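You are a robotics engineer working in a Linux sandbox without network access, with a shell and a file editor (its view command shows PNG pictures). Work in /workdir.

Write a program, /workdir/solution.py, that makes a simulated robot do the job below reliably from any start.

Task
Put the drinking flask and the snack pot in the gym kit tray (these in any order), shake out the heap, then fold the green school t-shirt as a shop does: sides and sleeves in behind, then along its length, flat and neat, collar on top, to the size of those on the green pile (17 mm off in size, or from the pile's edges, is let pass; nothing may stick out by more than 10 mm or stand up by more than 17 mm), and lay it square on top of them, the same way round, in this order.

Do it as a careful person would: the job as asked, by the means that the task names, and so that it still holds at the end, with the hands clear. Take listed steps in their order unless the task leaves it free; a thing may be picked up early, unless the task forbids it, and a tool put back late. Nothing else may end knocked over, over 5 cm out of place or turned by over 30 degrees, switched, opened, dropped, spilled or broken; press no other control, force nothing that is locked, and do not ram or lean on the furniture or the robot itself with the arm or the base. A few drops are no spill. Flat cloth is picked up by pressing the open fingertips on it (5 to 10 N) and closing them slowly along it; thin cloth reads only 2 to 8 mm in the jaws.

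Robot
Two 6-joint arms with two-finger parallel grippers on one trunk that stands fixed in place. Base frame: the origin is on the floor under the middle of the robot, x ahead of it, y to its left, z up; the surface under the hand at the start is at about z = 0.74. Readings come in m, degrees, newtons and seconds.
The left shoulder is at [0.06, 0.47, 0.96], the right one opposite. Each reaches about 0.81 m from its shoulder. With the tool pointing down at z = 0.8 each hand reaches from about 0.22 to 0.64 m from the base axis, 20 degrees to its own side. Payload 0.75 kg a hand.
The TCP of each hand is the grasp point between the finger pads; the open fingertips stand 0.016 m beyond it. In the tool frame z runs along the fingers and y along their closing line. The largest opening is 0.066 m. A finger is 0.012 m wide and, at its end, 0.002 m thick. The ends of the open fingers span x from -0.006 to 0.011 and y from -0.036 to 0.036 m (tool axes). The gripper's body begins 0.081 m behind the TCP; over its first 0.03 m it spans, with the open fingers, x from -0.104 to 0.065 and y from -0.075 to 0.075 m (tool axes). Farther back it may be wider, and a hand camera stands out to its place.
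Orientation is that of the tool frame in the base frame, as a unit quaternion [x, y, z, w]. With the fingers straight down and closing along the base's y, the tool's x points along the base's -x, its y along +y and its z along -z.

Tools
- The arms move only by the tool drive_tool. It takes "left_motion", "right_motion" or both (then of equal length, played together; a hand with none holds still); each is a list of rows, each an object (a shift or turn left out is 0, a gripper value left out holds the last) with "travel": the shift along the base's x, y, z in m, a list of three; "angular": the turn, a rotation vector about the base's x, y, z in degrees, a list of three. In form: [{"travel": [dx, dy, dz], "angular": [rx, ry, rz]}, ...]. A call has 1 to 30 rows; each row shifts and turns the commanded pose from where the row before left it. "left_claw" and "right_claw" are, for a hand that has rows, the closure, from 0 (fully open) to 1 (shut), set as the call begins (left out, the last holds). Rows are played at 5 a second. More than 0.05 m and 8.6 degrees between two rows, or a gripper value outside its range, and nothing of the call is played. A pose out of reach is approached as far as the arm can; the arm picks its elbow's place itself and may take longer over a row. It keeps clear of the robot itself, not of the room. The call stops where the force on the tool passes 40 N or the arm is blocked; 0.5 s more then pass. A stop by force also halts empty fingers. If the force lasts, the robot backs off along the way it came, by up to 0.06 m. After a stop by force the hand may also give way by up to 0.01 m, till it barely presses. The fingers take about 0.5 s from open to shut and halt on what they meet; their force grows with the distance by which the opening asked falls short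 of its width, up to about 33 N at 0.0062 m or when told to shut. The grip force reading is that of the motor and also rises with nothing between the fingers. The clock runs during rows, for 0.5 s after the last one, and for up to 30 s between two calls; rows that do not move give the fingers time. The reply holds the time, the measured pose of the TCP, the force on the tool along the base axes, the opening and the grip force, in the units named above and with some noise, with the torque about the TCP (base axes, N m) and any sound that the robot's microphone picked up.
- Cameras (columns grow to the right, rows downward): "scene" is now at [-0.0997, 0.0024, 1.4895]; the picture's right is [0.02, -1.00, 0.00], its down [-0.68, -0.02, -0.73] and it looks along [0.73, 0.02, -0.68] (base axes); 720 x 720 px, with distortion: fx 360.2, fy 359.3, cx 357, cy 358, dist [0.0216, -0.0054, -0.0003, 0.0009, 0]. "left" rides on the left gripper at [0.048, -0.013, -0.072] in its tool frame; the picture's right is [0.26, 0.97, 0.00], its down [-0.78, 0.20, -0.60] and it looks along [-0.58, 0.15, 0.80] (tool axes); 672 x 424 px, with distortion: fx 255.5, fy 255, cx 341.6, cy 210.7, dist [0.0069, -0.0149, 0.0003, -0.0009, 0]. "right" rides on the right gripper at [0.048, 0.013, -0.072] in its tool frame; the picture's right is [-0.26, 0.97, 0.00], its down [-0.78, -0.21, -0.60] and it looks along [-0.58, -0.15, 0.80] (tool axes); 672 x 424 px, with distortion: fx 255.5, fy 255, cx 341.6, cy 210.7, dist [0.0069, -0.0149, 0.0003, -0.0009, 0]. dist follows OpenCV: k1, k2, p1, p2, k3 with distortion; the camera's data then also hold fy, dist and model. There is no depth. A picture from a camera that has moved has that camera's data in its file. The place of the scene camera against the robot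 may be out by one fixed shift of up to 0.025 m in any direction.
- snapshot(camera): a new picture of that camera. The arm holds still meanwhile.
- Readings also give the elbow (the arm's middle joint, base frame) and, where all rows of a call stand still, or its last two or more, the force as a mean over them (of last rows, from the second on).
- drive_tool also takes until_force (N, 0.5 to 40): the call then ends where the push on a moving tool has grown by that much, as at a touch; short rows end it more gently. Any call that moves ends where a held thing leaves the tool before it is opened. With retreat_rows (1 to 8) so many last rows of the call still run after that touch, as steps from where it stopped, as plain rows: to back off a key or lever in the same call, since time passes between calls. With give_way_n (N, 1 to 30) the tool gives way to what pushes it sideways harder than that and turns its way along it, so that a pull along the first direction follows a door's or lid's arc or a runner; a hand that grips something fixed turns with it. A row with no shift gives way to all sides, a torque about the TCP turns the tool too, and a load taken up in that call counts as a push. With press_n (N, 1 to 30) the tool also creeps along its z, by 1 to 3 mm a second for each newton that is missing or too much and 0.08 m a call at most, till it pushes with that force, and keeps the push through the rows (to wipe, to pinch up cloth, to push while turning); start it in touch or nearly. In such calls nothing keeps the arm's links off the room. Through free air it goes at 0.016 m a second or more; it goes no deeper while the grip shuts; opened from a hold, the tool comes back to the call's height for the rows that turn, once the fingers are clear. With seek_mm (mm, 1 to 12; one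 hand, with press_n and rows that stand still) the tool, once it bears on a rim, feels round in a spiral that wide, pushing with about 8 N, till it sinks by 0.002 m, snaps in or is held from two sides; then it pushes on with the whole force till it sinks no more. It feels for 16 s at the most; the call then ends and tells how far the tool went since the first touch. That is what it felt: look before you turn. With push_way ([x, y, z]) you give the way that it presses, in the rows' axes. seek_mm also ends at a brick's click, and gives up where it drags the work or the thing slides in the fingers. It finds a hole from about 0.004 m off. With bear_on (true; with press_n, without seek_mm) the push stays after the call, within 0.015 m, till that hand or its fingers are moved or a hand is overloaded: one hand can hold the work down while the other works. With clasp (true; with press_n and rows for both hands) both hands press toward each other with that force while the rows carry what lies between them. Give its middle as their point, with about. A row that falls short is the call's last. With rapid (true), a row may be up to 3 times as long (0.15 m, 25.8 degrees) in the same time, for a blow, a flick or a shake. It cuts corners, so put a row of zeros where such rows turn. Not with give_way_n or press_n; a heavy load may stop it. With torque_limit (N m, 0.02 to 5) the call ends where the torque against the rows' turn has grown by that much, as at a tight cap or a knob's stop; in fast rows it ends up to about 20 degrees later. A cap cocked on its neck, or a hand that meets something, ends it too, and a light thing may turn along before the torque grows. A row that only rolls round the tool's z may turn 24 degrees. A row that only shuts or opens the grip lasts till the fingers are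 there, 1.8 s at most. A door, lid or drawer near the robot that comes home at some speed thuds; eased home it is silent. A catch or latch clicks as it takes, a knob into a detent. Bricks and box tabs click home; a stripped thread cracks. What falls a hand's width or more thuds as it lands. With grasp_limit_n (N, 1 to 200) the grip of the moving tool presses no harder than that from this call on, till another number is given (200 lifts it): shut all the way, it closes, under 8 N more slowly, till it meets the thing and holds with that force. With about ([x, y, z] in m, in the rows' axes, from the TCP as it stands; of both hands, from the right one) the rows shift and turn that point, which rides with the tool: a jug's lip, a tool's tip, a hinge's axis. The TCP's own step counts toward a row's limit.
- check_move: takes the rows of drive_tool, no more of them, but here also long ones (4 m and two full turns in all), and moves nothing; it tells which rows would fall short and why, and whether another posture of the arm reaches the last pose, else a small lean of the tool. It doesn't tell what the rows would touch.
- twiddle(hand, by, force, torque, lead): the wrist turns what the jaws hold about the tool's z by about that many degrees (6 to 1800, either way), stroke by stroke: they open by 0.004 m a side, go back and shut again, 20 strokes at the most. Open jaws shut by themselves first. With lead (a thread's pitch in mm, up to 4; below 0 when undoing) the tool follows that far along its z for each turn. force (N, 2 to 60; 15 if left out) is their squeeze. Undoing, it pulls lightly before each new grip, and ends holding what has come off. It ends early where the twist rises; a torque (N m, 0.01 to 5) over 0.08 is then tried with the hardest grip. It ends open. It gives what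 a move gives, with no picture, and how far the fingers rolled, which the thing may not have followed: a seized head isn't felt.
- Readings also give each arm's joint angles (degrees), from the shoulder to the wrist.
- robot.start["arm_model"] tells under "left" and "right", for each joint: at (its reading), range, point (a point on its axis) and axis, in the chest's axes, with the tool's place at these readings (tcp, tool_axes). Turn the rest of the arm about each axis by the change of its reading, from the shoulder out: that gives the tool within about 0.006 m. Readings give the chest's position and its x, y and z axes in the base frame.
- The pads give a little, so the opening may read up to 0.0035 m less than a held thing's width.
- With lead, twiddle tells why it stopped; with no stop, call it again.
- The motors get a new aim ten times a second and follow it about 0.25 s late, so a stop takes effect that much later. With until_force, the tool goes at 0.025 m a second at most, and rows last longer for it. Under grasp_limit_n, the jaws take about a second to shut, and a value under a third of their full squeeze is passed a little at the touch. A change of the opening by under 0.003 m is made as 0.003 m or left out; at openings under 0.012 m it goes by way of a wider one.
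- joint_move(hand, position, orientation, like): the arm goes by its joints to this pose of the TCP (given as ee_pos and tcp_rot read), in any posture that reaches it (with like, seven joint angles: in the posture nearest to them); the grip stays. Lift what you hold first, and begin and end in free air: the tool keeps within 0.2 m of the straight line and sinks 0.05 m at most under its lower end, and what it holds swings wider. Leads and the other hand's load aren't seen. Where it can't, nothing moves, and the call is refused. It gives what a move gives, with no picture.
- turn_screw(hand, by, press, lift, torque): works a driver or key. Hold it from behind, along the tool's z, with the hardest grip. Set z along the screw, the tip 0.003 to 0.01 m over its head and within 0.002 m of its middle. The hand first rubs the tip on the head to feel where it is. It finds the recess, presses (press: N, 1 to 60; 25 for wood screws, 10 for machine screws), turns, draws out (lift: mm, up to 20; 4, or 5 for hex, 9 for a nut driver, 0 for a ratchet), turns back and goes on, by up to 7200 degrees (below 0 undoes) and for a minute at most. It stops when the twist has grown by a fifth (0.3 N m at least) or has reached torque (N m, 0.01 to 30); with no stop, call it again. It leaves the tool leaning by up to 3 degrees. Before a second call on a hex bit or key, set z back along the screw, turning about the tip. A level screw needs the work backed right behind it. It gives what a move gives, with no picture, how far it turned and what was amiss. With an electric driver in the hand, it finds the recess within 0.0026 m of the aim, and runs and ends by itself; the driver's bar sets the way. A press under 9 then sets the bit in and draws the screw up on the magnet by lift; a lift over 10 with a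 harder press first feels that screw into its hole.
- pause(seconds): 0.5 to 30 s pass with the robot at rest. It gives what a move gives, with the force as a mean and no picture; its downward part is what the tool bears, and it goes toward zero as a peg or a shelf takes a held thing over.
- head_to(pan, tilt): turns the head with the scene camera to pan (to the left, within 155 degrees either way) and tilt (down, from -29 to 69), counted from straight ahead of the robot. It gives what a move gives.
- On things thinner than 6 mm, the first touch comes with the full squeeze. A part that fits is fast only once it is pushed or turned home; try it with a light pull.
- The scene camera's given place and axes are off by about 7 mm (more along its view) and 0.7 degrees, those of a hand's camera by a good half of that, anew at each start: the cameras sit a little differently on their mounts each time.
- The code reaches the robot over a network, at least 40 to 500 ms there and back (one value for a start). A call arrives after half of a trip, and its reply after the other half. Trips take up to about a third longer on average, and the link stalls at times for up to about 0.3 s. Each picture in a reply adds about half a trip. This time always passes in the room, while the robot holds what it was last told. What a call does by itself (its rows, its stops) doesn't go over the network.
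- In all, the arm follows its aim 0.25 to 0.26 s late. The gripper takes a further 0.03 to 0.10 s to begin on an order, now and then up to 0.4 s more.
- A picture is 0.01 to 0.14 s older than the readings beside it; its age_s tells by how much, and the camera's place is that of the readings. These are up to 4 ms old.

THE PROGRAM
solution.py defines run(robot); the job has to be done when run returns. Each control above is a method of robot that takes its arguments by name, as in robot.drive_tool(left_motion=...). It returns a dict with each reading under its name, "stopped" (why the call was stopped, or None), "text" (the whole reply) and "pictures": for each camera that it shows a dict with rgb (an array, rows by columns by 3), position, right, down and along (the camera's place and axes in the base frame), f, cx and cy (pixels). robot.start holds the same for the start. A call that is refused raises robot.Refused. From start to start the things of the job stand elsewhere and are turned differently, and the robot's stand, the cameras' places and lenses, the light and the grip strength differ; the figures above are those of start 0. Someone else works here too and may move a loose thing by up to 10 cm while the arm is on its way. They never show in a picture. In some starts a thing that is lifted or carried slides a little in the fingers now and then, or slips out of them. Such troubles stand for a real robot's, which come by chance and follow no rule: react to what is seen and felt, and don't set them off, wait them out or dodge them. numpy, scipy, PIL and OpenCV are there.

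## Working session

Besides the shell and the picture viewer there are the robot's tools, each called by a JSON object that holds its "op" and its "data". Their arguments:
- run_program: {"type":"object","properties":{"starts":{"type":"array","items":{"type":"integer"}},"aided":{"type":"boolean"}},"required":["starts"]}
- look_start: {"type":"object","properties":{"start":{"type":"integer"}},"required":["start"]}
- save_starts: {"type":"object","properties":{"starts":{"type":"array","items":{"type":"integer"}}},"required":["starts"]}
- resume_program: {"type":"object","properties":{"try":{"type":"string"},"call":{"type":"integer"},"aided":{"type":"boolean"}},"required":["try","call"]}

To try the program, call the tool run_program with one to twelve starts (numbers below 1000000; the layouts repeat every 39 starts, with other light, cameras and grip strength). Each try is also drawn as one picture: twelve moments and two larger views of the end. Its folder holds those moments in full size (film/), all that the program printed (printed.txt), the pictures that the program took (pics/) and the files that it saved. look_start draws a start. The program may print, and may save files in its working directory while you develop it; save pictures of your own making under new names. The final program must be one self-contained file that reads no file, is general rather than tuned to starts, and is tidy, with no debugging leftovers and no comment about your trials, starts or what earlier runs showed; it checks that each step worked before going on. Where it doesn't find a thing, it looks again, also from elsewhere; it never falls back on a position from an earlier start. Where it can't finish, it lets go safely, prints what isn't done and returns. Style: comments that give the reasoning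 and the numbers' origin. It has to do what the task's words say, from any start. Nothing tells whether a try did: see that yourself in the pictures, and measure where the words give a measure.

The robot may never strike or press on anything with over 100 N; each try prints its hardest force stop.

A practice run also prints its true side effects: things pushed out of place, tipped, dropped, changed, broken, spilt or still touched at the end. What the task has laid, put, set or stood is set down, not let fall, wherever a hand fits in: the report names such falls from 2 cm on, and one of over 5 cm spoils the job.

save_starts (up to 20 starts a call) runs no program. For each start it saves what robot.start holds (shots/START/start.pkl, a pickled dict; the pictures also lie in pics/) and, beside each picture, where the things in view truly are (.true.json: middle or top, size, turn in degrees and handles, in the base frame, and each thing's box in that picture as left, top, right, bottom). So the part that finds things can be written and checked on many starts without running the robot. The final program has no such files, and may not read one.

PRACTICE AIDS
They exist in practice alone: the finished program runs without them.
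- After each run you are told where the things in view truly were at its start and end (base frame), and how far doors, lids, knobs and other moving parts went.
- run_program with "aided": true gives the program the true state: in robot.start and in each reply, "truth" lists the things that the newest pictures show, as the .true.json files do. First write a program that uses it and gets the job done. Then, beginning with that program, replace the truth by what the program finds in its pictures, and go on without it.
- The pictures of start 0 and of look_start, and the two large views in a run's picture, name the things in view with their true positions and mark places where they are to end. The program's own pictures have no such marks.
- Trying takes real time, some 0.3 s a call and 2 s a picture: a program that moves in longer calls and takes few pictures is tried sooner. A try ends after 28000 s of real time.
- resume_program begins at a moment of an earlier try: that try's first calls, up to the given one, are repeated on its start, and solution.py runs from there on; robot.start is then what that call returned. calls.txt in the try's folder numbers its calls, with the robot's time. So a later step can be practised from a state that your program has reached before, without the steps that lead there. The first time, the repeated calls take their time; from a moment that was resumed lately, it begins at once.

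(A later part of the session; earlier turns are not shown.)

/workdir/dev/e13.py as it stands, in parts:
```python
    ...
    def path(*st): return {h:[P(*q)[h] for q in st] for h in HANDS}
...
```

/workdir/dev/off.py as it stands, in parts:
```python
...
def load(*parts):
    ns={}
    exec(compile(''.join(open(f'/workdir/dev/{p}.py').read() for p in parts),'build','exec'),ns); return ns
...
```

```bash
cd /workdir; cat dev/cloth.py dev/handle.py dev/debug.py
```

```text
# ----------------------------------------------------------------------------------------------
# Seeing the shirt
# ----------------------------------------------------------------------------------------------
CELL = 0.002
PLAN = np.stack(np.meshgrid(np.arange(0.19, 0.93, CELL), np.arange(-0.46, 0.52, CELL), indexing="ij"), -1)


def from_plan(cells):
    return PLAN[0, 0] + np.asarray(cells, float) * CELL


def to_plan(points):
    return (np.asarray(points, float) - PLAN[0, 0]) / CELL


def resampled(ring, step):
    """Evenly spaced points round a closed outline."""
    ring = np.vstack([ring, ring[:1]])
    run = np.r_[0, np.cumsum(np.linalg.norm(np.diff(ring, axis=0), axis=1))]
    return np.stack([np.interp(np.arange(0, run[-1], step), run, part) for part in ring.T], -1)


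# The flat shirt, measured in the head's picture: (up from the hem, to the left of the middle line).
# Hem corner, armpit, the sleeve's two corners, shoulder and the neck's point.
HALF = np.array([(0, 0.154), (0.24, 0.158), (0.232, 0.198), (0.322, 0.255), (0.376, 0.147), (0.42, 0.051)])
EDGE = resampled(np.vstack([HALF, (0.40, 0), HALF[::-1] * (1, -1)]), 0.004)
# The corners that it is handled by, each with a point 3 cm in along the corner's bisector.
CORNERS = {(name, side): np.array([tip, tip + 0.03 * way(inwards)]) * (1, side) for side in (1, -1)
           for name, tip, inwards in (("hem", HALF[0], -45), ("sleeve", HALF[3], -105))}


class Cloth:
    """The shirt as the head sees it, drawn from straight above as if it were `height` thick."""

    def __init__(self, view, balance, pile, height=0.005):
        ground = np.dstack([PLAN, np.full(PLAN.shape[:2], TABLE + height)])
        green = likeness(view, balance, *GREEN)
        if pile is not None:
            hull = cv2.convexHull(view.pixel(placed(box(PILE_LONG + 0.02, PILE_WIDE + 0.02, 0, PILE_TALL), pile))
                                  .astype(np.int32))
            cv2.fillConvexPoly(green, hull, 0)
        self.green = view.sample(green, ground)
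        self.rgb = view.sample(view.rgb, ground)
        parts, count = ndimage.label(ndimage.binary_closing(self.green > 0.5, iterations=2))
        sizes = np.bincount(parts.ravel(), minlength=2)[1:]
        self.mask = ndimage.binary_fill_holes(parts == 1 + np.argmax(sizes))
        self.area = self.mask.sum() * CELL ** 2
        if self.area < 0.008:
            raise Trouble("the shirt is not to be seen")
        self.points = PLAN[self.mask]
        self.outside = (ndimage.distance_transform_edt(~self.mask) - ndimage.distance_transform_edt(self.mask)) * CELL
        self.middle = self.points.mean(0)
        yellow = view.sample(likeness(view, balance, (40, 80), 0.3, 45), ground)
        self.sun = PLAN[(yellow > 0.5) & self.mask]
        outline = max(cv2.findContours(self.mask.astype(np.uint8), cv2.RETR_EXTERNAL, cv2.CHAIN_APPROX_NONE)[0], key=len)
        self.outline = resampled(ndimage.gaussian_filter1d(from_plan(outline[:, 0, ::-1]), 1.5, axis=0, mode="wrap"), CELL)

    def inwards(self, point, radius=0.04):
        """From a point of the outline into the cloth."""
        return unit(self.points[np.linalg.norm(self.points - point, axis=1) < radius].mean(0) - point)

    def corners(self, radius=0.04):
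        """The outline's points where the cloth fills under 140 degrees of a circle round them."""
        disc = cv2.getStructuringElement(cv2.MORPH_ELLIPSE, (2 * round(radius / CELL) + 1,) * 2).astype(np.float32)
        filled = cv2.filter2D(self.mask.astype(np.float32), -1, disc / disc.sum())
        angles = 360 * ndimage.map_coordinates(filled, to_plan(self.outline).T, order=1)
        sharpest = (angles == ndimage.minimum_filter1d(angles, 31, mode="wrap")) & (angles < 140)
        return self.outline[sharpest], angles[sharpest]

    def grip_at(self, corner, inset=0.018):
        """Where to pinch this corner, and the bearing that the fingers close across."""
        inwards = self.inwards(corner)
        return corner + inwards * inset, bearing(inwards)

    def corner_near(self, tip, inner):
        """The outline's corner that is expected at `tip`, pointing away from `inner`; or None."""
        near = self.outline[np.linalg.norm(self.outline - tip, axis=1) < 0.05]
        return near[np.argmax(near @ (tip - inner))] if len(near) else None

    def pose_beyond(self, left, right):
        """Laid down from two grips, the shirt lies doubled along the line between them. The pair of
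        points on its edge that best explains the far outline tells which part lies where. Returns
        the pose of the part that reaches farthest, and the mean misfit."""
        span, across = np.linalg.norm(left - right), unit(left - right)
        bins = np.arange(0.07, span - 0.04, 0.01)

        def far_edge(points, start, line):
            edge = np.zeros(len(bins) + 1)
            np.maximum.at(edge, np.digitize((points - start) @ line, bins), np.abs(beside(points, start, line)))
            return edge[1:-1]

        def misfit(pair):
            line = unit(pair[0] - pair[1])
            gaps = far_edge(EDGE, pair.mean(0) - line * span / 2, line) - seen
            # The crease may have rolled by some 2 cm either way.
            return np.minimum(np.abs(gaps - np.clip(np.median(gaps), -0.02, 0.03)), 0.03).mean()

        seen = far_edge(self.points, right, across)
        grips = np.array([point + unit((0.22, 0) - point) * 0.018 for point in EDGE[::2]])
        pairs = [np.array([first, second]) for first in grips[grips[:, 1] >= 0] for second in grips
                 if -0.025 < np.linalg.norm(first - second) - min(span, 0.48) < 0.05]
        pair = min(pairs, key=misfit)
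        error, depths = misfit(pair), beside(EDGE, pair[1], unit(pair[0] - pair[1]))
        if depths.max() < -depths.min():
            pair = pair * (1, -1)
        yaw = bearing(across) - bearing(pair[0] - pair[1])
        pose = np.r_[(left + right) / 2 - turned(pair.mean(0), yaw), yaw]
        return self.fit(pose, EDGE[beside(on_shirt(pose, EDGE), right, across) > 0.06]), error

    def gaps(self, points):
        """How far these points lie outside the cloth."""
        return ndimage.map_coordinates(self.outside, to_plan(points).T, order=1, mode="nearest")

    def fit(self, pose, edge=EDGE):
        """The pose near this one that lays these points of the flat shirt's edge on the outline."""
        for scale in (0.02, 0.005):
            pose = pose + optimize.least_squares(lambda step: self.gaps(on_shirt(pose + step, edge)), np.zeros(3),
                                                 loss="cauchy", f_scale=scale, x_scale=(0.01, 0.01, 3)).x
        return pose

    def nearest(self, point):
        return self.outline[np.argmin(np.linalg.norm(self.outline - point, axis=1))]


def beside(points, start, line):
    """How far the points lie to the right of this line."""
    return (points - start) @ (line[1], -line[0])


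def on_shirt(pose, points):
    """Where points of the flat shirt lie; its pose is the middle of the hem and the collar's bearing."""
    return pose[:2] + np.asarray(points) @ np.array([way(pose[2]), way(pose[2] + 90)])


# ----------------------------------------------------------------------------------------------
# Handling cloth
# ----------------------------------------------------------------------------------------------
NEAR_EDGE = 0.25        # nearer than this, an upright gripper would meet the robot's own platform
HOLDS, FIRM = 0.0008, 0.002     # empty jaws read 0, a pinch of front and back together 2.4 mm or more
PRESS = {"press_n": 7, "push_way": [0, 0, -1]}


def pinch_turn(hand, xy, yaw, least_lean=0):
    """The tool's turn for a pinch: both fingertips level, closing as nearly across `yaw` as the
    reach allows. None if it is out of reach."""
    out = outwards(hand, xy)
    options = [(abs(wrap(out + aside - yaw, 180)) + 0.2 * abs(aside) + lean + 2 * max(lean - 30, 0), out + aside, lean)
               for aside in range(-90, 91, 6) for lean in range(least_lean, 51, 2)]
    for _, yaw, lean in sorted(options):
        if xy[0] > NEAR_EDGE + 0.002 * lean * way(yaw)[0]:
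            turn = tool(yaw, lean)
            if all(reachable(hand, at(xy, height), turn) for height in (-0.01, 0.02)):
                return turn
    return None


def pinch(bench, grips, opening=0.042, floor=0.0, least_lean=0, pressed=False):
    """Presses the open fingertips on the cloth and shuts them. grips: {hand: (xy, yaw)}.
    Returns the hands that hold cloth."""
    turns = {hand: pinch_turn(hand, *grip, least_lean) for hand, grip in grips.items()}
    if None in turns.values():
        raise Trouble("the cloth is out of reach")
    spots = {hand: at(grip[0], floor) for hand, grip in grips.items()}
    bench.go({hand: [(at(bench.aim[hand][0], max(bench.aim[hand][0][2] - TABLE, 0.09)), None),
                     (spots[hand] + UP * 0.1, turns[hand]), (spots[hand] + UP * 0.03, None)] for hand in grips},
             claw=1 - opening / 0.066)
    # The tips touch at a reading up to 7 mm off the table's height, so the last bit goes by feel.
    bench.move({hand: [(spots[hand] + UP * 0.008 - bench.lag(hand), None)] for hand in grips}, speed=0.06)
    still = {hand: [(None, None)] for hand in grips}
    bench.move(still, rows=[5], **PRESS)
    bench.move(still, claw=1, **(PRESS if pressed else {}))
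    for hand in grips:      # the command has crept on to some 8 mm under the tips
        bench.aim[hand] = (np.r_[bench.aim[hand][0][:2], bench.tip(hand)[2] - 0.008], bench.aim[hand][1])
    return [hand for hand in holding(bench, grips) if bench.opening(hand) > FIRM]


def holding(bench, hands=HANDS):
    return [hand for hand in hands if HOLDS < bench.opening(hand) < 0.025]


def aloft(hand, xy, height):
    """A way point whose tool leans outwards the more the higher and farther it is, which keeps the
    wrist bent by some 35 degrees and the elbow well short of straight."""
    lean = 115 * height + 120 * max(np.linalg.norm(xy - SHOULDER[hand][:2]) - 0.52, 0)
    return at(xy, height), tool(outwards(hand, xy), lean)


def shake(bench, hands, times=2):
    return bench.move({hand: [(bench.aim[hand][0] - UP * 0.1, None), (None, None),
                              (bench.aim[hand][0], None), (None, None)] * times for hand in hands},
                      speed=0.7, rapid=True)


def let_go(bench, hands, opening=0.03):
    for attempt in range(4):            # a gripper that starts late misses its order
        hands = [hand for hand in hands if bench.opening(hand) < opening - 0.008]
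        if hands:
            bench.move({hand: [(None, None)] for hand in hands}, claw=1 - opening / 0.066 - 0.01 * attempt)


def draw_out(bench, hand="left"):
    """Lifts the shirt by one point, shakes it and draws it across the table. What trails is the
    point farthest from the grip, so a corner of the hem or the end of a sleeve."""
    start, end = np.array([0.45, -0.04]), np.array([0.32, 0.42])

    def over(share, height):
        return aloft(hand, start + (end - start) * share, height)

    return (bench.move({hand: [(bench.aim[hand][0] + UP * 0.08, None), over(0.25, 0.56)]})
            or shake(bench, [hand])
            or bench.move({hand: [over(0, 0.54), over(0.08, 0.42), over(0.55, 0.17), over(1, 0.025)]}))


def abreast(ys, *stations):
    """Paths that keep each hand at its y. A station is (x, height), or one such for each hand."""
    return {hand: [aloft(hand, np.array([x, ys[hand]]), height)
                   for x, height in (station[hand] if isinstance(station, dict) else station for station in stations)]
            for hand in HANDS}


def hang(bench, ys, station):
    """Lifts the shirt by two points and shakes it out."""
    paths = abreast(ys, station)
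    return (bench.move({hand: [(bench.aim[hand][0] + UP * 0.08, None)] + paths[hand] for hand in HANDS})
            or shake(bench, HANDS))


def lay_by_ends(bench):
    """Held by two points half a metre apart, the shirt is shaken, flung forward and drawn in."""
    wide = np.linalg.norm(bench.tip("left") - bench.tip("right")) + 0.01
    ys = {"right": -0.15, "left": wide - 0.15}
    paths = abreast(ys, (0.58, 0.40), (0.55, 0.30), (0.48, 0.17), (0.38, 0.08), (NEAR_EDGE + 0.01, 0.02))
    paths["left"][-1][0][:2] += (0.035, -0.02)      # slack, or it would spring away when one hand lets go
    return hang(bench, ys, (0.42, 0.46)) or bench.move(paths, speed=0.7, rows=[2, 2, 2, 3, 4], rapid=True)

# ---- development only
import os, time, pickle, sys
START=int(os.getcwd().split('start')[-1].split('_')[0]) if 'start' in os.path.basename(os.getcwd()) else 0
_T0=time.time(); _LOG=open('log.txt','a') if 'runs' in os.getcwd() else sys.stdout
TRUTH=[None]; PICS=[]
def log(*a):
    print(*a,file=_LOG,flush=True)
def truth(name='green school t-shirt'):
    t=[x for x in (TRUTH[0] or []) if x['name']==name]
    return t[0] if t else None
_move=Arms.move; _pic=Arms.picture; _NCALL=[0]
def _lmove(s,paths,*a,**k):
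    stop=_move(s,paths,*a,**k); r=s.reply
    o='[%4.0f|%5.1f] %s'%(time.time()-_T0,r['clock'],(sys._getframe(2) if sys._getframe(1).f_code.co_name=='go' else sys._getframe(1)).f_code.co_name[:12].ljust(12))
    for h in paths:
        z=s.turn(h).apply(UP)
        o+=' %s %s e=%s l=%.0f F=%s w=%.1f'%(h[0].upper(),np.round(s.tip(h),3),np.round((s.tip(h)-s.aim[h][0])*1000).astype(int),np.degrees(np.arccos(min(-z[2],1))),np.round(r[h+'_contact_force']).astype(int),r[h+'_width']*1000)
    ex=[l for l in r['text'].split('\n') if not l.startswith(('left_','right_','clock','chest','head','left joints allow','right joints allow','stops so far'))]
    log(o,*ex); _state(s)
    return stop
def _lpic(s,camera):
    r=s.robot.snapshot(camera=camera); TRUTH[0]=r.get('truth') or TRUTH[0]; t=truth()
    f=sorted(x for x in os.listdir('pics') if x.endswith(camera+'.png'))
    f=f[-1] if f else '?'
    log('  pic',f,*((t['own_corners'],t.get('neck'),'open',t['lies_open'],'top',t['top_z']) if t and camera=='scene' else ()))
    PICS.append(dict(file=f,reply={k:v for k,v in s.reply.items() if k not in('pictures','truth')},truth=TRUTH[0],aim={h:(s.aim[h][0],s.aim[h][1].as_quat()) for h in HANDS},wish={h:s.wish[h].as_quat() for h in HANDS}))
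    pickle.dump(PICS,open('pics.pkl','wb')); _state(s)
    return r['pictures'][camera]
Arms.move=_lmove; Arms.picture=_lpic

_locate=locate
def locate(view,balance,name,near,within):
    p,q=_locate(view,balance,name,near,within)
    N={'pot':'snack pot','flask':'drinking flask','tray':'gym kit tray','pile':'folded green t-shirt'}
    t=truth(N.get(name))
    log('  locate',name,np.round(p,3),'q=%.2f'%q,*(('err',np.round((p[:2]-t['centre'][:2])*1000)) if t else ()))
    return p,q
def guarded(f):
    def run(robot):
        try: f(robot)
        except Exception as e:
            import traceback; log(traceback.format_exc()); print('ERR',repr(e)[:100])
    return run
def resumed(robot,run_dir):
    """dev: a Bench in the state of an earlier run at this moment"""
    d='/workdir/runs/'+run_dir; now=robot.start['clock']; log('resume at',now,sorted(robot.start)[:4])
    b=Bench(robot)
    b.fix,b.offset,b.balance,b.hand_balance=pickle.load(open(d+'/cal.pkl','rb'))[:4]
    pickle.dump((b.fix,b.offset,b.balance,b.hand_balance),open('cal.pkl','wb'))
    if os.path.exists(d+'/states.pkl'): S=pickle.load(open(d+'/states.pkl','rb'))
    else: S=[dict(p,clock=p['reply']['clock']) for p in pickle.load(open(d+'/pics.pkl','rb'))]
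    p=[p for p in S if p['clock']<=now+0.05][-1]
    for h in HANDS:
        b.aim[h]=(p['aim'][h][0],Rotation.from_quat(p['aim'][h][1])); b.wish[h]=Rotation.from_quat(p['wish'][h]) if 'wish' in p else b.aim[h][1]
    STATES.append(p)
    return b
STATES=[]
def _state(s):
    STATES.append(dict(clock=s.reply['clock'],aim={h:(s.aim[h][0],s.aim[h][1].as_quat()) for h in HANDS},wish={h:s.wish[h].as_quat() for h in HANDS}))
    pickle.dump(STATES,open('states.pkl','wb'))
```

```bash
cd /workdir; cat dev/e11.py; echo ------; cat dev/e13.py; cat dev/build.sh dev/lg.sh; cat /tmp/t/dry.py /tmp/t/d13.py
```

```text
PACKET_WIDE, PACKET_LONG = 0.182, 0.220
TOP_EDGE = np.array([[0.352, 0.195], [0.352 - 0.027, 0.195 - 0.0135]])
def other(hand): return "left" if hand=="right" else "right"
def xy(b,h): return b.tip(h)[:2]

def print_faces_robot(bench):
    view=bench.look()
    left, right = bench.tip("left"), bench.tip("right")
    share, drop = np.meshgrid(np.linspace(0.2, 0.8, 50), np.linspace(0.0, 0.25, 70))
    sheet = right + (left - right) * share[..., None] - UP * drop[..., None]
    yellow = view.sample(likeness(view, bench.balance, (35, 85), 0.3, 20), sheet) > 0.5
    log('sun cells', yellow.sum())
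    return yellow.sum() > 25

def must(b,grips,opening=0.036,**k):
    """grips: hand: (edge point, inward unit, yaw)"""
    for attempt in range(3):
        got=pinch(b,{h:(p+d*(0.016+0.006*attempt),yaw) for h,(p,d,yaw) in grips.items()},opening=opening+0.005*attempt,pressed=attempt>0,**k)
        grips={h:p for h,p in grips.items() if h not in got}
        if not grips: return
        log('MISSED',list(grips)); let_go(b,list(grips),0.04)
    raise Trouble('missed')

def plain(c,p):
    d=c.inwards(p); return p,d,bearing(d)

def clear(b,hands=HANDS,opening=0.036):
    let_go(b,hands,opening)
    b.go({h:[(b.aim[h][0]+UP*0.07,None),aloft(h,np.array([0.33,0.34*SIDE[h]+0.02]),0.15)] for h in hands})

def to_diagonal(b,see):
    c=see(0.012)
    C,A=c.corners(0.03); C=np.array([p for p in C if c.inwards(p)[0]>-0.6 and pinch_turn('left',*c.grip_at(p))])
    if not len(C): C=c.outline[[np.argmax(c.outline[:,1])]]
    tip=C[np.argmax(np.linalg.norm(C-c.middle,axis=1))]
    for k in range(2):
        log('ONE',np.round(tip,3))
        must(b,{'left':plain(c,tip)},0.042); draw_out(b)
        c=see(); here=xy(b,'left')
        tip=c.outline[np.argmax(np.linalg.norm(c.outline-here,axis=1))]; L=np.linalg.norm(tip-here); log('strip',round(L,3))
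        if L>0.39 and holding(b,['left']): break
        if k==1: raise Trouble('strip')
        let_go(b,['left'])
    must(b,{'right':plain(c,tip)},0.042)
    for k in range(4):
        stop=lay_by_ends(b); log('ENDS',stop)
        if stop or len(holding(b))<2: raise Trouble('lost')
        c=see(); pose,misfit=c.pose_beyond(xy(b,'left'),xy(b,'right')); log('found',round(misfit,4),np.round(pose,3))
        if misfit<0.009 and abs(wrap(pose[2]))<60: return pose
        if misfit<0.009 and abs(wrap(pose[2]))>150:
            h='left'; p=c.corner_near(*on_shirt(pose,CORNERS['hem',-1]))
        else:
            p=c.outline[np.argmax(c.outline[:,0])]; h=min(HANDS,key=lambda h:np.linalg.norm(p-xy(b,h)))
        let_go(b,[h]); must(b,{h:plain(c,p)},0.042)
    raise Trouble('no diagonal')

def by_top_edge(b,see,pose,pile):
    clear(b); c=see(); grips={}
    for h in HANDS:
        p,inner=on_shirt(pose,TOP_EDGE*(1,SIDE[h])); q=c.nearest(p); log('T',h,np.round(p,3),np.round(q,3))
        grips[h]=(q,unit(inner-p),pose[2]-35*SIDE[h])
    must(b,grips)
    wide=np.linalg.norm(xy(b,'left')-xy(b,'right'))+0.015; log('span',wide)
    mid=pile[1]+0.345
    ys={h:mid+SIDE[h]*wide/2 for h in HANDS}
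    stop=hang(b,ys,(0.45,0.44))
    if stop or len(holding(b))<2: raise Trouble('lost')
    if print_faces_robot(b):
        b.go(abreast(ys,(0.66,0.42)))
        b.go(abreast(ys,(0.63,0.33),(0.48,0.16),(0.36,0.06),(0.29,0.012)),speed=0.4,rapid=True,rows=[2,4,3,3])
        return np.array([0.63,mid,180.])
    ys={h:0.01+SIDE[h]*wide/2 for h in HANDS}
    b.go(abreast(ys,(0.24,0.41)))
    b.go(abreast(ys,(0.26,0.33),(0.41,0.16),(0.53,0.06),(0.60,0.012)),speed=0.4,rapid=True,rows=[2,4,3,3])
    return np.array([0.26,0.01,0.])

def arc(start,across,reach,short=0.012,end=0.012,top=0.75):
    run=2*reach-short
    return [(at(start+across*run*s,k*reach+up),None) for s,k,up in ((.12,.6*top,.02),(.5,top,.02),(.85,.5*top,end),(1,0,end))]

def fold_sleeves(b,see,pose):
    for h in ('right','left'):
        out=way(pose[2]+90); out*=np.sign(out[1])*SIDE[h]
        start=xy(b,h); d=(start-pose[:2])@out-PACKET_WIDE/2; log('SLEEVE',h,round(d,3))
        b.go({h:arc(start,-out,d)},speed=0.15); b.picture(h)
        clear(b,[h]); see()

def fold_hem_sides(b,see,pose):
    c=see(); grips={}; outs={}
    for h in HANDS:
        side=np.sign(way(pose[2]+90)[1])*SIDE[h]; outs[h]=way(pose[2]+90)*side
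        tip,inner=on_shirt(pose,CORNERS['hem',side]); p=c.corner_near(tip,inner); log('HEM',h,np.round(tip,3),p)
        grips[h]=(p,unit(inner-tip),bearing(inner-tip)+90)
    must(b,grips,least_lean=24)
    b.go({h:arc(xy(b,h),-outs[h],(xy(b,h)-pose[:2])@outs[h]-PACKET_WIDE/2) for h in HANDS},speed=0.12); see()
    clear(b)

def extent(cloth,yaw):
    uv=cloth.points@np.array([way(yaw),way(yaw+90)]).T
    return np.percentile(uv,0.3,axis=0),np.percentile(uv,99.7,axis=0),uv

def fold_length(b,see,yaw):
    cloth=see(); lo,hi,uv=extent(cloth,yaw); A=np.array([way(yaw),way(yaw+90)])
    band=uv[uv[:,0]<lo[0]+0.06]; vl,vh=np.percentile(band[:,1],(1,99)); u0=np.percentile(band[:,0],6)-0.003
    log('STRIP',np.round(lo,3),np.round(hi,3),'hem',round(u0,3),round(vl,3),round(vh,3))
    grips={}
    for v,s in ((vl,1),(vh,-1)):
        h='right' if s*A[1,1]>0 else 'left'; d=unit((1,s))@A
        grips[h]=(np.array([u0,v])@A+d*0.006,d,bearing(d)+90)
    must(b,grips,opening=0.044,least_lean=20)
    crease=hi[0]-PACKET_LONG; paths={}
    for h in HANDS:
        start=xy(b,h); paths[h]=arc(start,A[0],crease-start@A[0],0.015,0.022,0.8)
        paths[h][-1]=(paths[h][-1][0],tool(-70*SIDE[h],20))
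    b.go(paths,speed=0.18); b.look()
    clear(b)

def carry(b,see,yaw,pile):
    cloth=see(0.012); lo,hi,uv=extent(cloth,yaw); A=np.array([way(yaw),way(yaw+90)]); h='right'
    band=uv[uv[:,0]<lo[0]+0.06]; v=np.percentile(band[:,1],(1,99)).mean()
    log('PACKET',np.round(lo,3),np.round(hi,3),np.round(hi-lo,3))
    spot=np.array([lo[0]+0.012,v])@A; g=wrap(yaw,180)+90; turn=tool(g,15)
    b.go({h:[(at(spot,0.1),turn),(at(spot,0.04),None)]},claw=1-0.054/0.066); b.picture(h)
    b.move({h:[(at(spot,0.018)-b.lag(h),None)]},speed=0.06)
    b.move({h:[(None,None)]},rows=[5],**PRESS); b.picture(h)
    b.move({h:[(None,None)]},claw=1); b.picture(h); b.look()
    if not holding(b,[h]): raise Trouble('missed crease')
    b.aim[h]=(np.r_[b.aim[h][0][:2],b.tip(h)[2]-0.008],b.aim[h][1])
    b.go({h:[(at(spot+A[0]*0.03,0.08),None),(at(spot+A[0]*0.10,0.22),tool(g)),(at(spot+A[0]*0.08,0.32),None)]},speed=0.15); b.look()
    def P(a,up): return at(pile[:2]+way(pile[2])*a,0.048+up)
    e=pile[2]+(90 if abs(wrap(yaw))>90 else -90)
    b.go({h:[((b.aim[h][0]+P(0.125,0.27))/2,tool((g+e)/2)),(P(0.125,0.27),tool(e))]}); b.look()
    b.go({h:[(P(0.12,0.2),None),(P(0.09,0.16),None),(P(0.02,0.09),None)]},speed=0.12); b.look()
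    b.go({h:[(P(-0.04,0.04),None),(P(-0.085,0.014),tool(e,15,pile[2]))]},speed=0.1); b.look()
    let_go(b,[h],0.05); b.picture(h)
    b.go({h:[(b.aim[h][0]+(-0.02,0,0.08),None),(at((0.3,-0.05),0.25),tool())]}); b.go({h:[(PARK[h]+(0,-0.15,0.05),None)]}); b.look()

def folds(b,see,pose,pile):
    c=see(); pose=c.fit(pose,EDGE[EDGE[:,0]<0.22]); gaps=c.gaps(on_shirt(pose,EDGE)); log('FLAT',np.round(pose,3),'bad',np.mean(np.abs(gaps)>0.012).round(2),np.abs(gaps).max().round(3))
    pickle.dump(pose,open('pose.pkl','wb'))
    if np.mean(np.abs(gaps[EDGE[:,0]<0.22])>0.02)>0.3: raise Trouble('not flat')
    fold_sleeves(b,see,pose); fold_hem_sides(b,see,pose); fold_length(b,see,pose[2]); carry(b,see,pose[2],pile)

@guarded
def run(robot):
    b=resumed(robot,'015_start43'); pile=pickle.load(open('/workdir/runs/015_start43/pile.pkl','rb')); pickle.dump(pile,open('pile.pkl','wb'))
    def see(h=0.005): return Cloth(b.look(),b.balance,pile,h)
    c=see(); pose,misfit=c.pose_beyond(xy(b,'left'),xy(b,'right')); log('found',round(misfit,4),np.round(pose,3))
    pose=by_top_edge(b,see,pose,pile)
    folds(b,see,pose,pile)
------

PACKET_WIDE, PACKET_LONG = 0.182, 0.220
TOP_EDGE = np.array([[0.352, 0.195], [0.352 - 0.027, 0.195 - 0.0135]])
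def other(hand): return "left" if hand=="right" else "right"
def xy(b,h): return b.tip(h)[:2]

def print_faces_robot(bench):
    view=bench.look()
    left, right = bench.tip("left"), bench.tip("right")
    share, drop = np.meshgrid(np.linspace(0.2, 0.8, 50), np.linspace(0.0, 0.25, 70))
    sheet = right + (left - right) * share[..., None] - UP * drop[..., None]
    yellow = view.sample(likeness(view, bench.balance, (35, 85), 0.3, 20), sheet) > 0.5
    log('sun cells', yellow.sum())
    return yellow.sum() > 25

def must(b,grips,opening=0.036,**k):
    """grips: hand: (edge point, inward unit, yaw)"""
    for attempt in range(3):
        got=pinch(b,{h:(p+d*(0.016+0.006*attempt),yaw) for h,(p,d,yaw) in grips.items()},opening=opening+0.005*attempt,pressed=attempt>0,**k)
        grips={h:p for h,p in grips.items() if h not in got}
        if not grips: return
        log('MISSED',list(grips)); let_go(b,list(grips),0.04)
    raise Trouble('missed')

def plain(c,p):
    d=c.inwards(p); return p,d,bearing(d)

def clear(b,hands=HANDS,opening=0.036):
    let_go(b,hands,opening)
    b.go({h:[(b.aim[h][0]+UP*0.07,None),aloft(h,np.array([0.33,0.34*SIDE[h]+0.02]),0.15)] for h in hands})


LINE = PACKET_WIDE/2
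def holding_at(h,p,height,yaw):
    tip,turn=aloft(h,np.asarray(p,float),height)
    return tip,tool(yaw,np.degrees(np.arccos(-turn.apply(UP)[2])),outwards(h,p))

def lay_by_line(b,near=0.27,hem=-0.085,shakes=1):
    wide=np.linalg.norm(xy(b,'left')-xy(b,'right'))+0.012; log('span',round(wide,3))
    line=bearing(xy(b,'left')-xy(b,'right'))
    ys={'right':hem,'left':hem+wide}
    yaw={h:outwards(h,(0.45,ys[h]))+np.clip(wrap(yaw_of(b.wish[h])+90-line-outwards(h,(0.45,ys[h]))),-100,100) for h in HANDS}; log('yaws',yaw)
    def P(*st): return {h:[holding_at(h,(x,ys[h]),z,yaw[h]) for x,z in st] for h in HANDS}
    up=P((0.42,0.46))
    b.go({h:[(b.aim[h][0]+UP*0.1,None)]+up[h] for h in HANDS})
    stop=shake(b,HANDS,shakes)
    if stop or len(holding(b))<2: raise Trouble('lost')
    faces=print_faces_robot(b)
    paths=P((0.61,0.42),(0.59,0.32),(0.51,0.18),(0.40,0.08),(near,0.01))
    for h in HANDS: paths[h][-1][0][1]-=SIDE[h]*0.005
    b.go(paths,speed=0.7,rows=[2,2,2,3,4],rapid=True)
    return faces

def flat_pose(b,see,held):
    c=see()
    line=unit(held['left']-held['right']); yaw=bearing(line)
    pose=np.r_[held['right']-line*0.015+way(yaw-90)*LINE,yaw]
    edge=EDGE[EDGE[:,1]<LINE-0.03]
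    pose=c.fit(pose,edge); gaps=c.gaps(on_shirt(pose,edge))
    log('FLAT',np.round(pose,3),'bad',np.mean(np.abs(gaps)>0.012).round(2),np.abs(gaps).max().round(3),'sun',len(c.sun),'area',round(c.area,4))
    return c,pose

def line_grips(c,pose):
    grips={}
    for h,u,s in (('right',0.0,1),('left',0.40,-1)):
        along=way(pose[2])*s; run=on_shirt(pose,(u,-LINE))+np.arange(-0.03,0.04,0.001)[:,None]*along
        grips[h]=(run[np.argmax(c.gaps(run)<0)],along,bearing(along))
    return grips

def arc(start,across,reach,short=0.012,end=0.012,top=0.75):
    run=2*reach-short
    return [(at(start+across*run*s,k*reach+up),None) for s,k,up in ((.12,.6*top,.02),(.5,top,.02),(.85,.5*top,end),(1,0,end))]

def second_side(b,see,c,pose):
    out=way(pose[2]-90)
    p,q=on_shirt(pose,[(0.285,-0.232),(0.285+0.016,-0.232+0.025)]); cuff=c.nearest(p)
    tip,inner=on_shirt(pose,CORNERS['hem',-1]); hem=c.corner_near(tip,inner)
    log('SIDE2',np.round([p,cuff,tip,hem],3).tolist())
    must(b,{'left':(cuff,unit(q-p),-pose[2]),'right':(hem,unit(inner-tip),pose[2]-20)},opening=0.04)
    b.picture('left'); b.picture('right')
    along=way(pose[2]); near=np.percentile((c.points[np.abs((c.points-pose[:2])@along-0.2)<0.12]-pose[:2])@out,0.5)
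    log('near crease',round(near,3))
    b.go({h:arc(xy(b,h),-out,(xy(b,h)-pose[:2])@out-(near+PACKET_WIDE),0.0) for h in HANDS},speed=0.12,rows=[2,3,3,2])
    see(); clear(b,opening=0.026)


def axes(yaw): return np.array([way(yaw),way(yaw+90)])
def extent(cloth,yaw):
    uv=cloth.points@axes(yaw).T
    return np.percentile(uv,0.3,axis=0),np.percentile(uv,99.7,axis=0),uv

def fold_length(b,see,yaw):
    cloth=see(0.01); lo,hi,uv=extent(cloth,yaw); A=axes(yaw)
    band=uv[uv[:,0]<lo[0]+0.05]; vl,vh=np.percentile(band[:,1],(1,99))
    log('STRIP',np.round(lo,3),np.round(hi,3),'hem',round(vl,3),round(vh,3))
    grips={}
    for h,v,s in (('right',vl,1),('left',vh,-1)):
        p=np.array([lo[0]+0.014,v+s*0.002])@A
        grips[h]=(p,A[1]*s,outwards(h,p))
    must(b,grips,opening=0.046,least_lean=24); b.picture('left'); b.picture('right')
    start={h:xy(b,h) for h in HANDS}
    def P(du,z,lean): return {h:(at(start[h]+A[0]*du,z),tool(yaw_of(b.wish[h]),lean)) for h in HANDS}
    def path(*st): return {h:[P(*q)[h] for q in st] for h in HANDS}
    b.go(path((0.0,0.06,25),(-0.04,0.20,30)),speed=0.15)
    c=see(0.006); m=(start['left']+start['right'])/2@A.T; uv=c.points@A.T
    end=np.percentile(uv[np.abs(uv[:,1]-m[1])<0.02][:,0],99.5)-m[0]; log('collar at',round(end,3))
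    b.go(path((end-0.14,0.185,30),(end-0.07,0.125,30),(end-0.03,0.06,30),(end-0.018,0.022,30)),speed=0.12); b.look()
    clear(b,opening=0.03)

def carry(b,see,yaw,pile):
    cloth=see(0.02); lo,hi,uv=extent(cloth,yaw); A=axes(yaw); h='right'
    band=uv[uv[:,0]<lo[0]+0.06]; v=np.percentile(band[:,1],(1,99)).mean()
    log('PACKET',np.round(lo,3),np.round(hi,3),np.round(hi-lo,3))
    spot=np.array([lo[0]+0.016,v])@A; g=yaw-90; turn=tool(g)
    b.go({h:[(at(spot,0.12),turn),(at(spot,0.05),None)]},claw=1-0.06/0.066); b.picture(h)
    b.move({h:[(at(spot,0.018)-b.lag(h),None)]},speed=0.06)
    b.move({h:[(None,None)]},rows=[6],**PRESS)
    b.move({h:[(None,None)]},claw=1); b.picture(h); b.look()
    if not holding(b,[h]): raise Trouble('missed crease')
    b.aim[h]=(np.r_[b.aim[h][0][:2],b.tip(h)[2]-0.008],b.aim[h][1])
    b.go({h:[(at(spot+A[0]*0.01,0.11),None)]},speed=0.1); b.look()
    b.go({h:[(at(spot+A[0]*0.1,0.22),None),(at(spot+A[0]*0.1,0.32),None)]},speed=0.15); b.look(); b.picture('left')
    def P(a,up): return at(pile[:2]+way(pile[2])*a,0.048+up)
    e=pile[2]+90
    b.go({h:[(b.aim[h][0],tool(e))]}); b.look(); b.picture('left')
    b.go({h:[(P(0.125,0.27),tool(e))]},speed=0.15); b.look()
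    b.go({h:[(P(0.12,0.2),None),(P(0.09,0.16),None),(P(0.02,0.09),None)]},speed=0.12); b.look()
    b.go({h:[(P(-0.04,0.04),None),(P(-0.09,0.014),tool(e,20,pile[2]))]},speed=0.1); b.look()
    let_go(b,[h],0.04)
    b.go({h:[(b.aim[h][0]+(-0.02,0,0.08),None),(at((0.3,-0.05),0.25),tool())]}); b.look()

@guarded
def run(robot):
    b=resumed(robot,'018_start43'); pile=pickle.load(open('/workdir/runs/015_start43/pile.pkl','rb')); pickle.dump(pile,open('pile.pkl','wb'))
    def see(h=0.005): return Cloth(b.look(),b.balance,pile,h)
    fold_length(b,see,90.5); carry(b,see,90.5,pile)
#!/bin/sh
# usage: build.sh part part ...
cd /workdir; : > solution.py
for p in "$@"; do cat dev/$p.py >> solution.py; done
python3 -m py_compile solution.py && rm -rf __pycache__
#!/bin/sh
# lg.sh run start [from] [width] : compact log
sed -n "/${3:-.}/,\$p" /workdir/runs/$1_start$2/log.txt | sed 's/^\[ *[0-9]*|/[/; s/  */ /g; s/\[ /[/g; s/ \]/]/g; s/\([^0-9]\)0\./\1./g; s/_scene.png.* open/ open/' | cut -c1-${4:-150}
import sys; sys.path[:0]=['/workdir/dev','/workdir']; sys.dont_write_bytecode=True
import solution,fake,cam,pickle
from solution import *
solution._LOG=open('/tmp/t/dry.log','w')
def cal(s): s.balance=table_grey(s.look()); s.hand_balance=table_grey(View(s.picture('right')))
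solution.Bench.calibrate=cal
F=fake.Fake(); b=Bench(F); b.calibrate(); b.park()
def synth(poly):
    c=Cloth.__new__(Cloth); m=np.zeros(PLAN.shape[:2],np.uint8); cv2.fillPoly(m,[np.round(to_plan(poly))[:,::-1].astype(np.int32)],1)
    c.mask=m>0; c.points=PLAN[c.mask]; c.middle=c.points.mean(0); c.area=c.mask.sum()*CELL**2
    c.outside=(ndimage.distance_transform_edt(~c.mask)-ndimage.distance_transform_edt(c.mask))*CELL
    o=max(cv2.findContours(m,cv2.RETR_EXTERNAL,cv2.CHAIN_APPROX_NONE)[0],key=len); c.outline=resampled(from_plan(o[:,0,::-1]),CELL); return c
def S(poly): return lambda h=0: synth(poly)
exec(open('/tmp/t/dry.py').read())
polys=[[(.268,-.1),(.435,-.1),(.435,.33),(.268,.33)],[(.268,-.1),(.435,-.1),(.435,.09),(.268,.09)],[(.268,-.13),(.435,-.13),(.435,.09),(.268,.09)]]
def see(h=0): return synth(np.array(polys.pop(0)))
fold_length(b,see,90.5); carry(b,see,90.5,np.array([.368,-.308,4.8]))
```

```bash
cd /workdir; ls runs/019_start43 runs/019_start43/pics; dev/lg.sh 019 43 . 170; cat dev/sheet.py /tmp/t/tv.py; python3 - <<'E'
import json
d=json.load(open('/workdir/start0/pics/000_scene.true.json')) if __import__('os').path.exists('/workdir/start0/pics/000_scene.true.json') else None
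print(d)
E
```

```text
runs/019_start43:
cal.pkl
calls.txt
film
film.png
log.txt
pics
pics.pkl
pile.pkl
printed.txt
solution.py
states.pkl

runs/019_start43/pics:
128_right.json
128_right.png
129_scene.json
129_scene.png
134_left.json
134_left.png
135_right.json
135_right.png
138_scene.json
138_scene.png
140_scene.json
140_scene.png
143_scene.json
143_scene.png
145_right.json
145_right.png
149_right.json
149_right.png
150_scene.json
150_scene.png
152_scene.json
152_scene.png
154_scene.json
154_scene.png
155_left.json
155_left.png
157_scene.json
157_scene.png
158_left.json
158_left.png
160_scene.json
160_scene.png
162_scene.json
162_scene.png
164_scene.json
164_scene.png
167_scene.json
167_scene.png
resume at 187.7 ['arm_model', 'chest axes', 'chest position', 'clock']
 pic 129 open .47 top .772
STRIP [-.098 -.434] [.321 -.265] hem -.433 -.269
[192.3] pinch R [.416 -.081 .773] e=[0 -1 3] l=24 F=[0 1 4] w=46.3 L [.285 -.08 .771] e=[-3 1 1] l=24 F=[0 1 3] w=46.3
[193.5] pinch R [.415 -.081 .747] e=[-1 -3 2] l=24 F=[-4 -6 6] w=46.3 L [.286 -.079 .746] e=[-5 3 -1] l=23 F=[-5 9 5] w=46.3
[195.1] pinch R [.417 -.08 .746] e=[1 -1 2] l=25 F=[-4 -4 11] w=46.3 L [.289 -.083 .745] e=[-2 -1 -2] l=24 F=[-3 8 10] w=46.1
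[196.9] pinch R [.414 -.074 .747] e=[-3 5 2] l=25 F=[-5 -5 9] w=4.1 L [.293 -.083 .744] e=[2 -1 -3] l=25 F=[-2 9 8] w=3.6
 pic 134_left.png
 pic 135_right.png
[199.5] fold_length L [.293 -.12 .918] e=[0 3 -22] l=28 F=[1 -2 -6] w=3.6 R [.413 -.116 .927] e=[-2 -2 -13] l=29 F=[3 4 -5] w=3.8
 pic 138 open .35 top .945
collar at .261
[203.8] fold_length L [.286 .162 .767] e=[-5 2 5] l=21 F=[-4 4 5] w=3.6 R [.412 .167 .764] e=[1 -2 2] l=43 F=[1 0 4] w=3.8
 pic 140 open .21 top .787
[205.4] let_go L [.286 .162 .767] e=[-5 2 5] l=21 F=[-3 2 0] w=29.8 R [.413 .167 .765] e=[1 -1 3] l=43 F=[-4 -8 2] w=29.8
[210.1] clear L [.324 .359 .891] e=[-6 -1 1] l=16 F=[1 -1 -6] w=29.8 R [.33 -.319 .892] e=[0 1 2] l=17 F=[7 5 -3] w=30.0
 pic 143 open .22 top .795
PACKET [.003 -.439] [.187 -.252] [.184 .187]
[213.0] carry R [.341 .02 .793] e=[2 -2 3] l=1 F=[2 2 3] w=60.0
 pic 145_right.png
[214.3] carry R [.34 .021 .758] e=[2 -2 3] l=1 F=[1 1 4] w=60.0
[216.2] carry R [.341 .023 .746] e=[3 0 -9] l=1 F=[0 1 8] w=59.5
[217.7] carry R [.339 .025 .746] e=[1 2 -9] l=1 F=[-2 -2 10] w=6.7
 pic 149_right.png
 pic 150 open .2 top .795
[219.8] carry R [.338 .025 .828] e=[-1 -7 -22] l=2 F=[3 4 -6] w=6.5
 pic 152 open .17 top .859
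[222.4] carry R [.341 .124 1.033] e=[3 2 -27] l=35 F=[5 11 -1] w=6.2
 pic 154 open .11 top 1.062
 pic 155_left.png
[225.8] carry R [.339 .125 1.044] e=[0 3 -16] l=36 F=[3 7 2] w=6.0
 pic 157 open .1 top 1.08
 pic 158_left.png
[229.8] carry R [.496 -.296 1.049] e=[4 2 -9] l=3 F=[18 7 6] w=6.0
 pic 160 open .09 top 1.076
[232.7] carry R [.387 -.307 .876] e=[-1 0 -2] l=2 F=[8 4 -2] w=6.0
 pic 162 open .16 top .904
[234.9] carry R [.279 -.316 .805] e=[1 -1 3] l=18 F=[6 4 -2] w=6.0
 pic 164 open .24 top .844
[236.5] let_go R [.279 -.316 .805] e=[1 -1 3] l=19 F=[0 1 -1] w=40.1
[239.9] carry R [.301 -.051 .989] e=[1 -1 -1] l=1 F=[-5 -10 -3] w=40.1
 pic 167 open .26 top .837
"""sheet.py RUN start[,start..] fromRegex [cols] : montage of the scene pictures logged after the regex"""
import sys,re; sys.path.insert(0,'/workdir/dev')
from off import *
run=sys.argv[1]; ims=[];L=[]; cols=int(sys.argv[4]) if len(sys.argv)>4 else 5
for s in sys.argv[2].split(','):
    d=rundir(run,s); t=open(d+'/log.txt').read(); m=re.search(sys.argv[3],t); t=t[m.start():] if m else ''
    fs=re.findall(r'pic (\d+_scene.png)',t)
    for f in fs:
        ims.append(Image.open(d+'/pics/'+f).crop((110,190,590,505)).resize((320,210),Image.LANCZOS)); L.append(f'{s} {f[:3]}')
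    while len(ims)%cols: ims.append(Image.new('RGB',(320,210))); L.append('')
mont(ims,cols,'/tmp/o.png',L)
"""tv.py RUN START n1,n2,.. [cols] [x0 x1 y0 y1 px h] : top views with truth marks"""
import sys; sys.path.insert(0,'/workdir/dev')
from off import *
ns=load('motion','camera')
d=rundir(sys.argv[1],sys.argv[2]); fix=cal(d)[0]; P=pickle.load(open(d+'/pics.pkl','rb'))
S=[p for p in P if 'scene' in p['file']]
a=[float(x) for x in sys.argv[5:]] or [.19,.72,-.3,.34,.0012,.005]
ims=[];L=[]
for n in sys.argv[3].split(','):
    p=S[int(n)] if n[0]=='-' else [p for p in S if int(p['file'][:3])==int(n)][0]
    v=ns['View'](picture(f"{d}/pics/{p['file']}"),fix)
    im,dr,to=plan(ns,v,x=a[:2],y=a[2:4],px=a[4],h=a[5])
    for t in p['truth'] or []:
        if t['name']=='green school t-shirt':
            for k,c in enumerate(t['own_corners']+[t['neck']]):
                u,w=to(c); dr.ellipse((u-2,w-2,u+2,w+2),outline=(255,255,255)); dr.text((u+4,w),'HHSSN'[k]+'%d'%round((c[2]-.74)*1000),fill=(255,255,255))
            L.append('%s top %.3f open %.2f'%(p['file'][:3],t['top_z'],t['lies_open'])); break
    else: L.append(p['file'][:3])
    ims.append(im)
mont(ims,int(sys.argv[4]) if len(sys.argv)>4 else 2,'/tmp/p.png',L)
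None
```

View /workdir/start0/pics/000_scene.png

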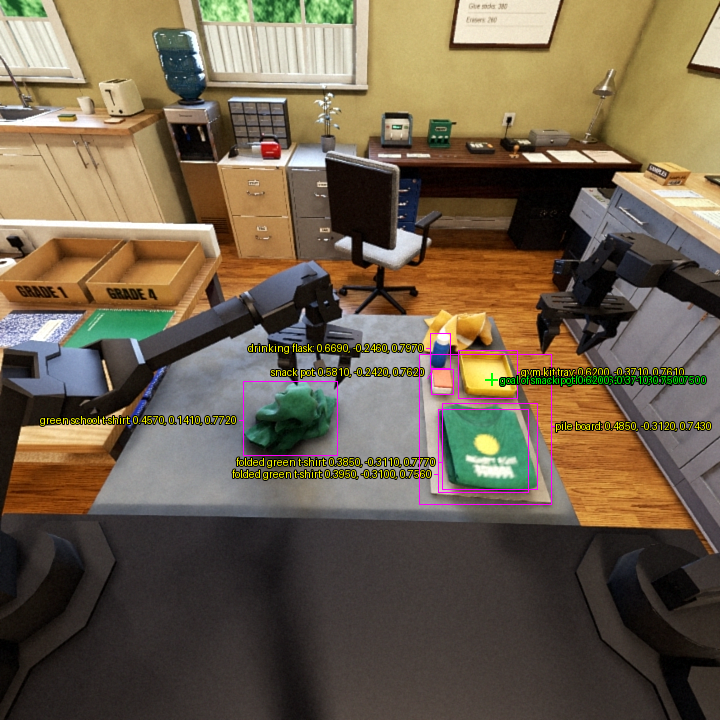

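```bash
cd /workdir; python3 /tmp/t/tv.py 019 43 129,143,164,167 2 .19 .62 -.46 .36 .0011 .02; python3 dev/sheet.py 019 43 . 4
```

```text
(no output)
```

View /tmp/p.png

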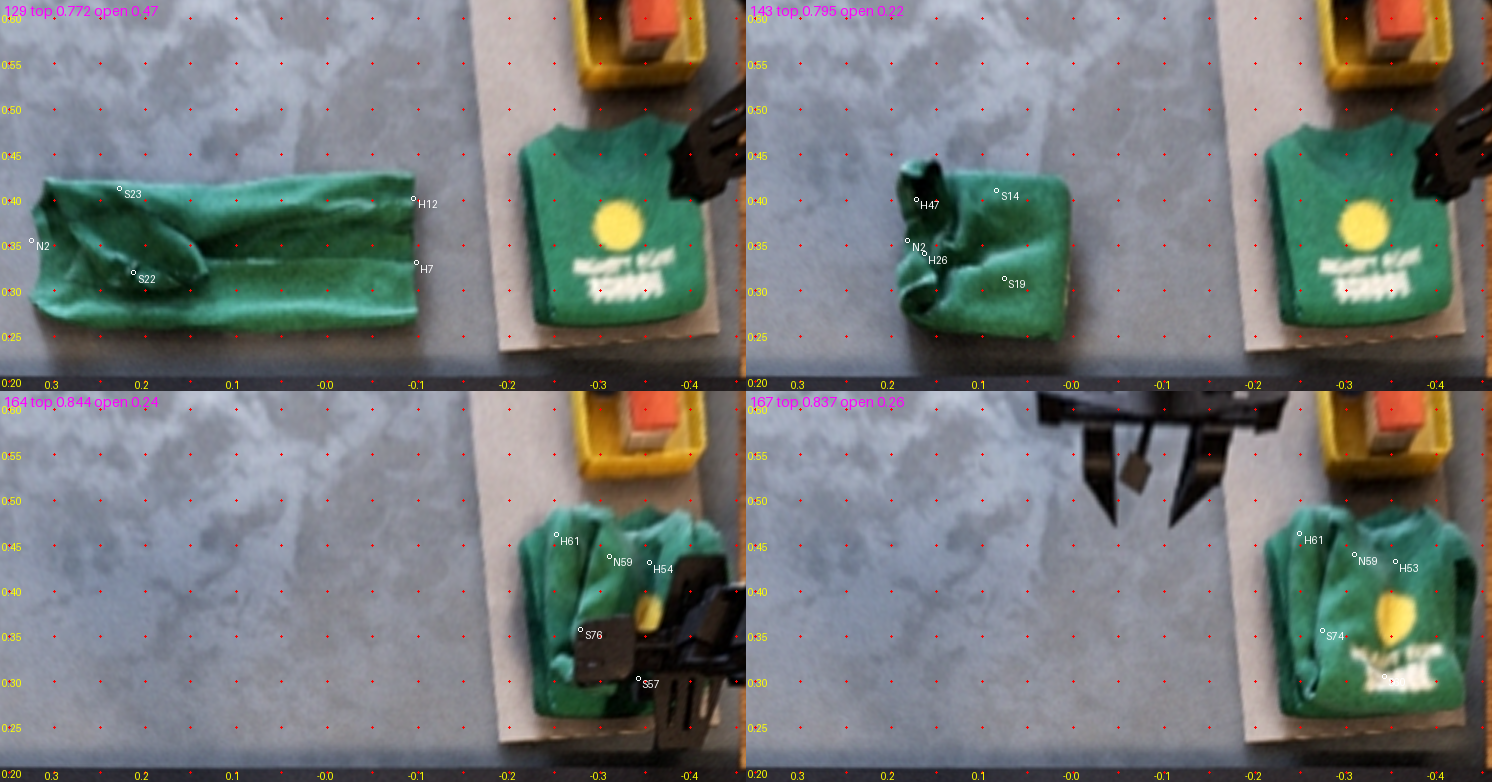

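View /tmp/o.png

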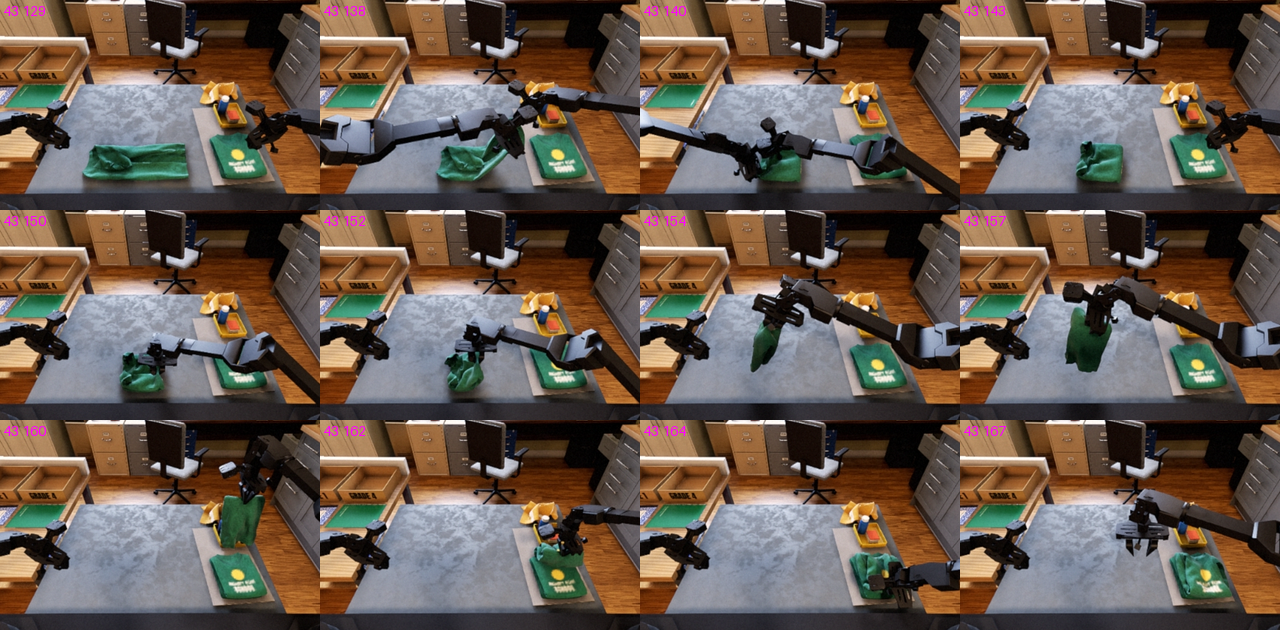

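```bash
cd /workdir; python3 /tmp/t/tv.py 019 43 160,162,164,167 4 .2 .6 -.46 -.16 .0008 .072; python3 - <<'E'
import pickle
P=pickle.load(open('/workdir/runs/019_start43/pics.pkl','rb'))
for t in P[-1]['truth']: print(t)
E
ls runs/019_start43/film
```

```text
{'name': 'drinking flask', 'centre': [0.648, -0.31, 0.801], 'size': [0.044, 0.044, 0.103], 'yaw': -85.0, 'tilt': 0, 'foot_top_z': [0.75, 0.853]}
{'name': 'gym tray', 'top': [0.614, -0.34, 0.75], 'size': [0.124, 0.144], 'yaw': -85.0}
{'name': 'snack pot', 'centre': [0.598, -0.351, 0.766], 'size': [0.05, 0.064, 0.033], 'yaw': -85.0, 'tilt': 0, 'foot_top_z': [0.75, 0.783]}
{'name': 'green school t-shirt', 'centre': [0.338, -0.317, 0.805], 'corners': [[0.255, -0.242, 0.816], [0.251, -0.399, 0.806], [0.45, -0.402, 0.795], [0.464, -0.237, 0.799]], 'top_z': 0.837, 'own_corners': [[0.463, -0.249, 0.801], [0.432, -0.354, 0.793], [0.357, -0.274, 0.814], [0.306, -0.342, 0.8]], 'lies_open': 0.26, 'neck': [0.44, -0.309, 0.799]}
{'name': 'folded green t-shirt', 'centre': [0.373, -0.312, 0.777], 'size': [0.189, 0.229, 0.021], 'yaw': -84.0, 'tilt': 0, 'foot_top_z': [0.767, 0.788]}
{'name': 'folded green t-shirt', 'centre': [0.385, -0.304, 0.756], 'size': [0.189, 0.229, 0.021], 'yaw': -87.0, 'tilt': 0, 'foot_top_z': [0.744, 0.768]}
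{'name': 'pile board', 'centre': [0.473, -0.299, 0.743], 'size': [0.25, 0.44, 0.006], 'yaw': -85.0, 'tilt': 0, 'foot_top_z': [0.74, 0.746]}
00_87s.png
01_101s.png
02_127s.png
03_148s.png
04_166s.png
05_187s.png
06_200s.png
07_210s.png
08_220s.png
09_226s.png
10_235s.png
11_240s.png
```

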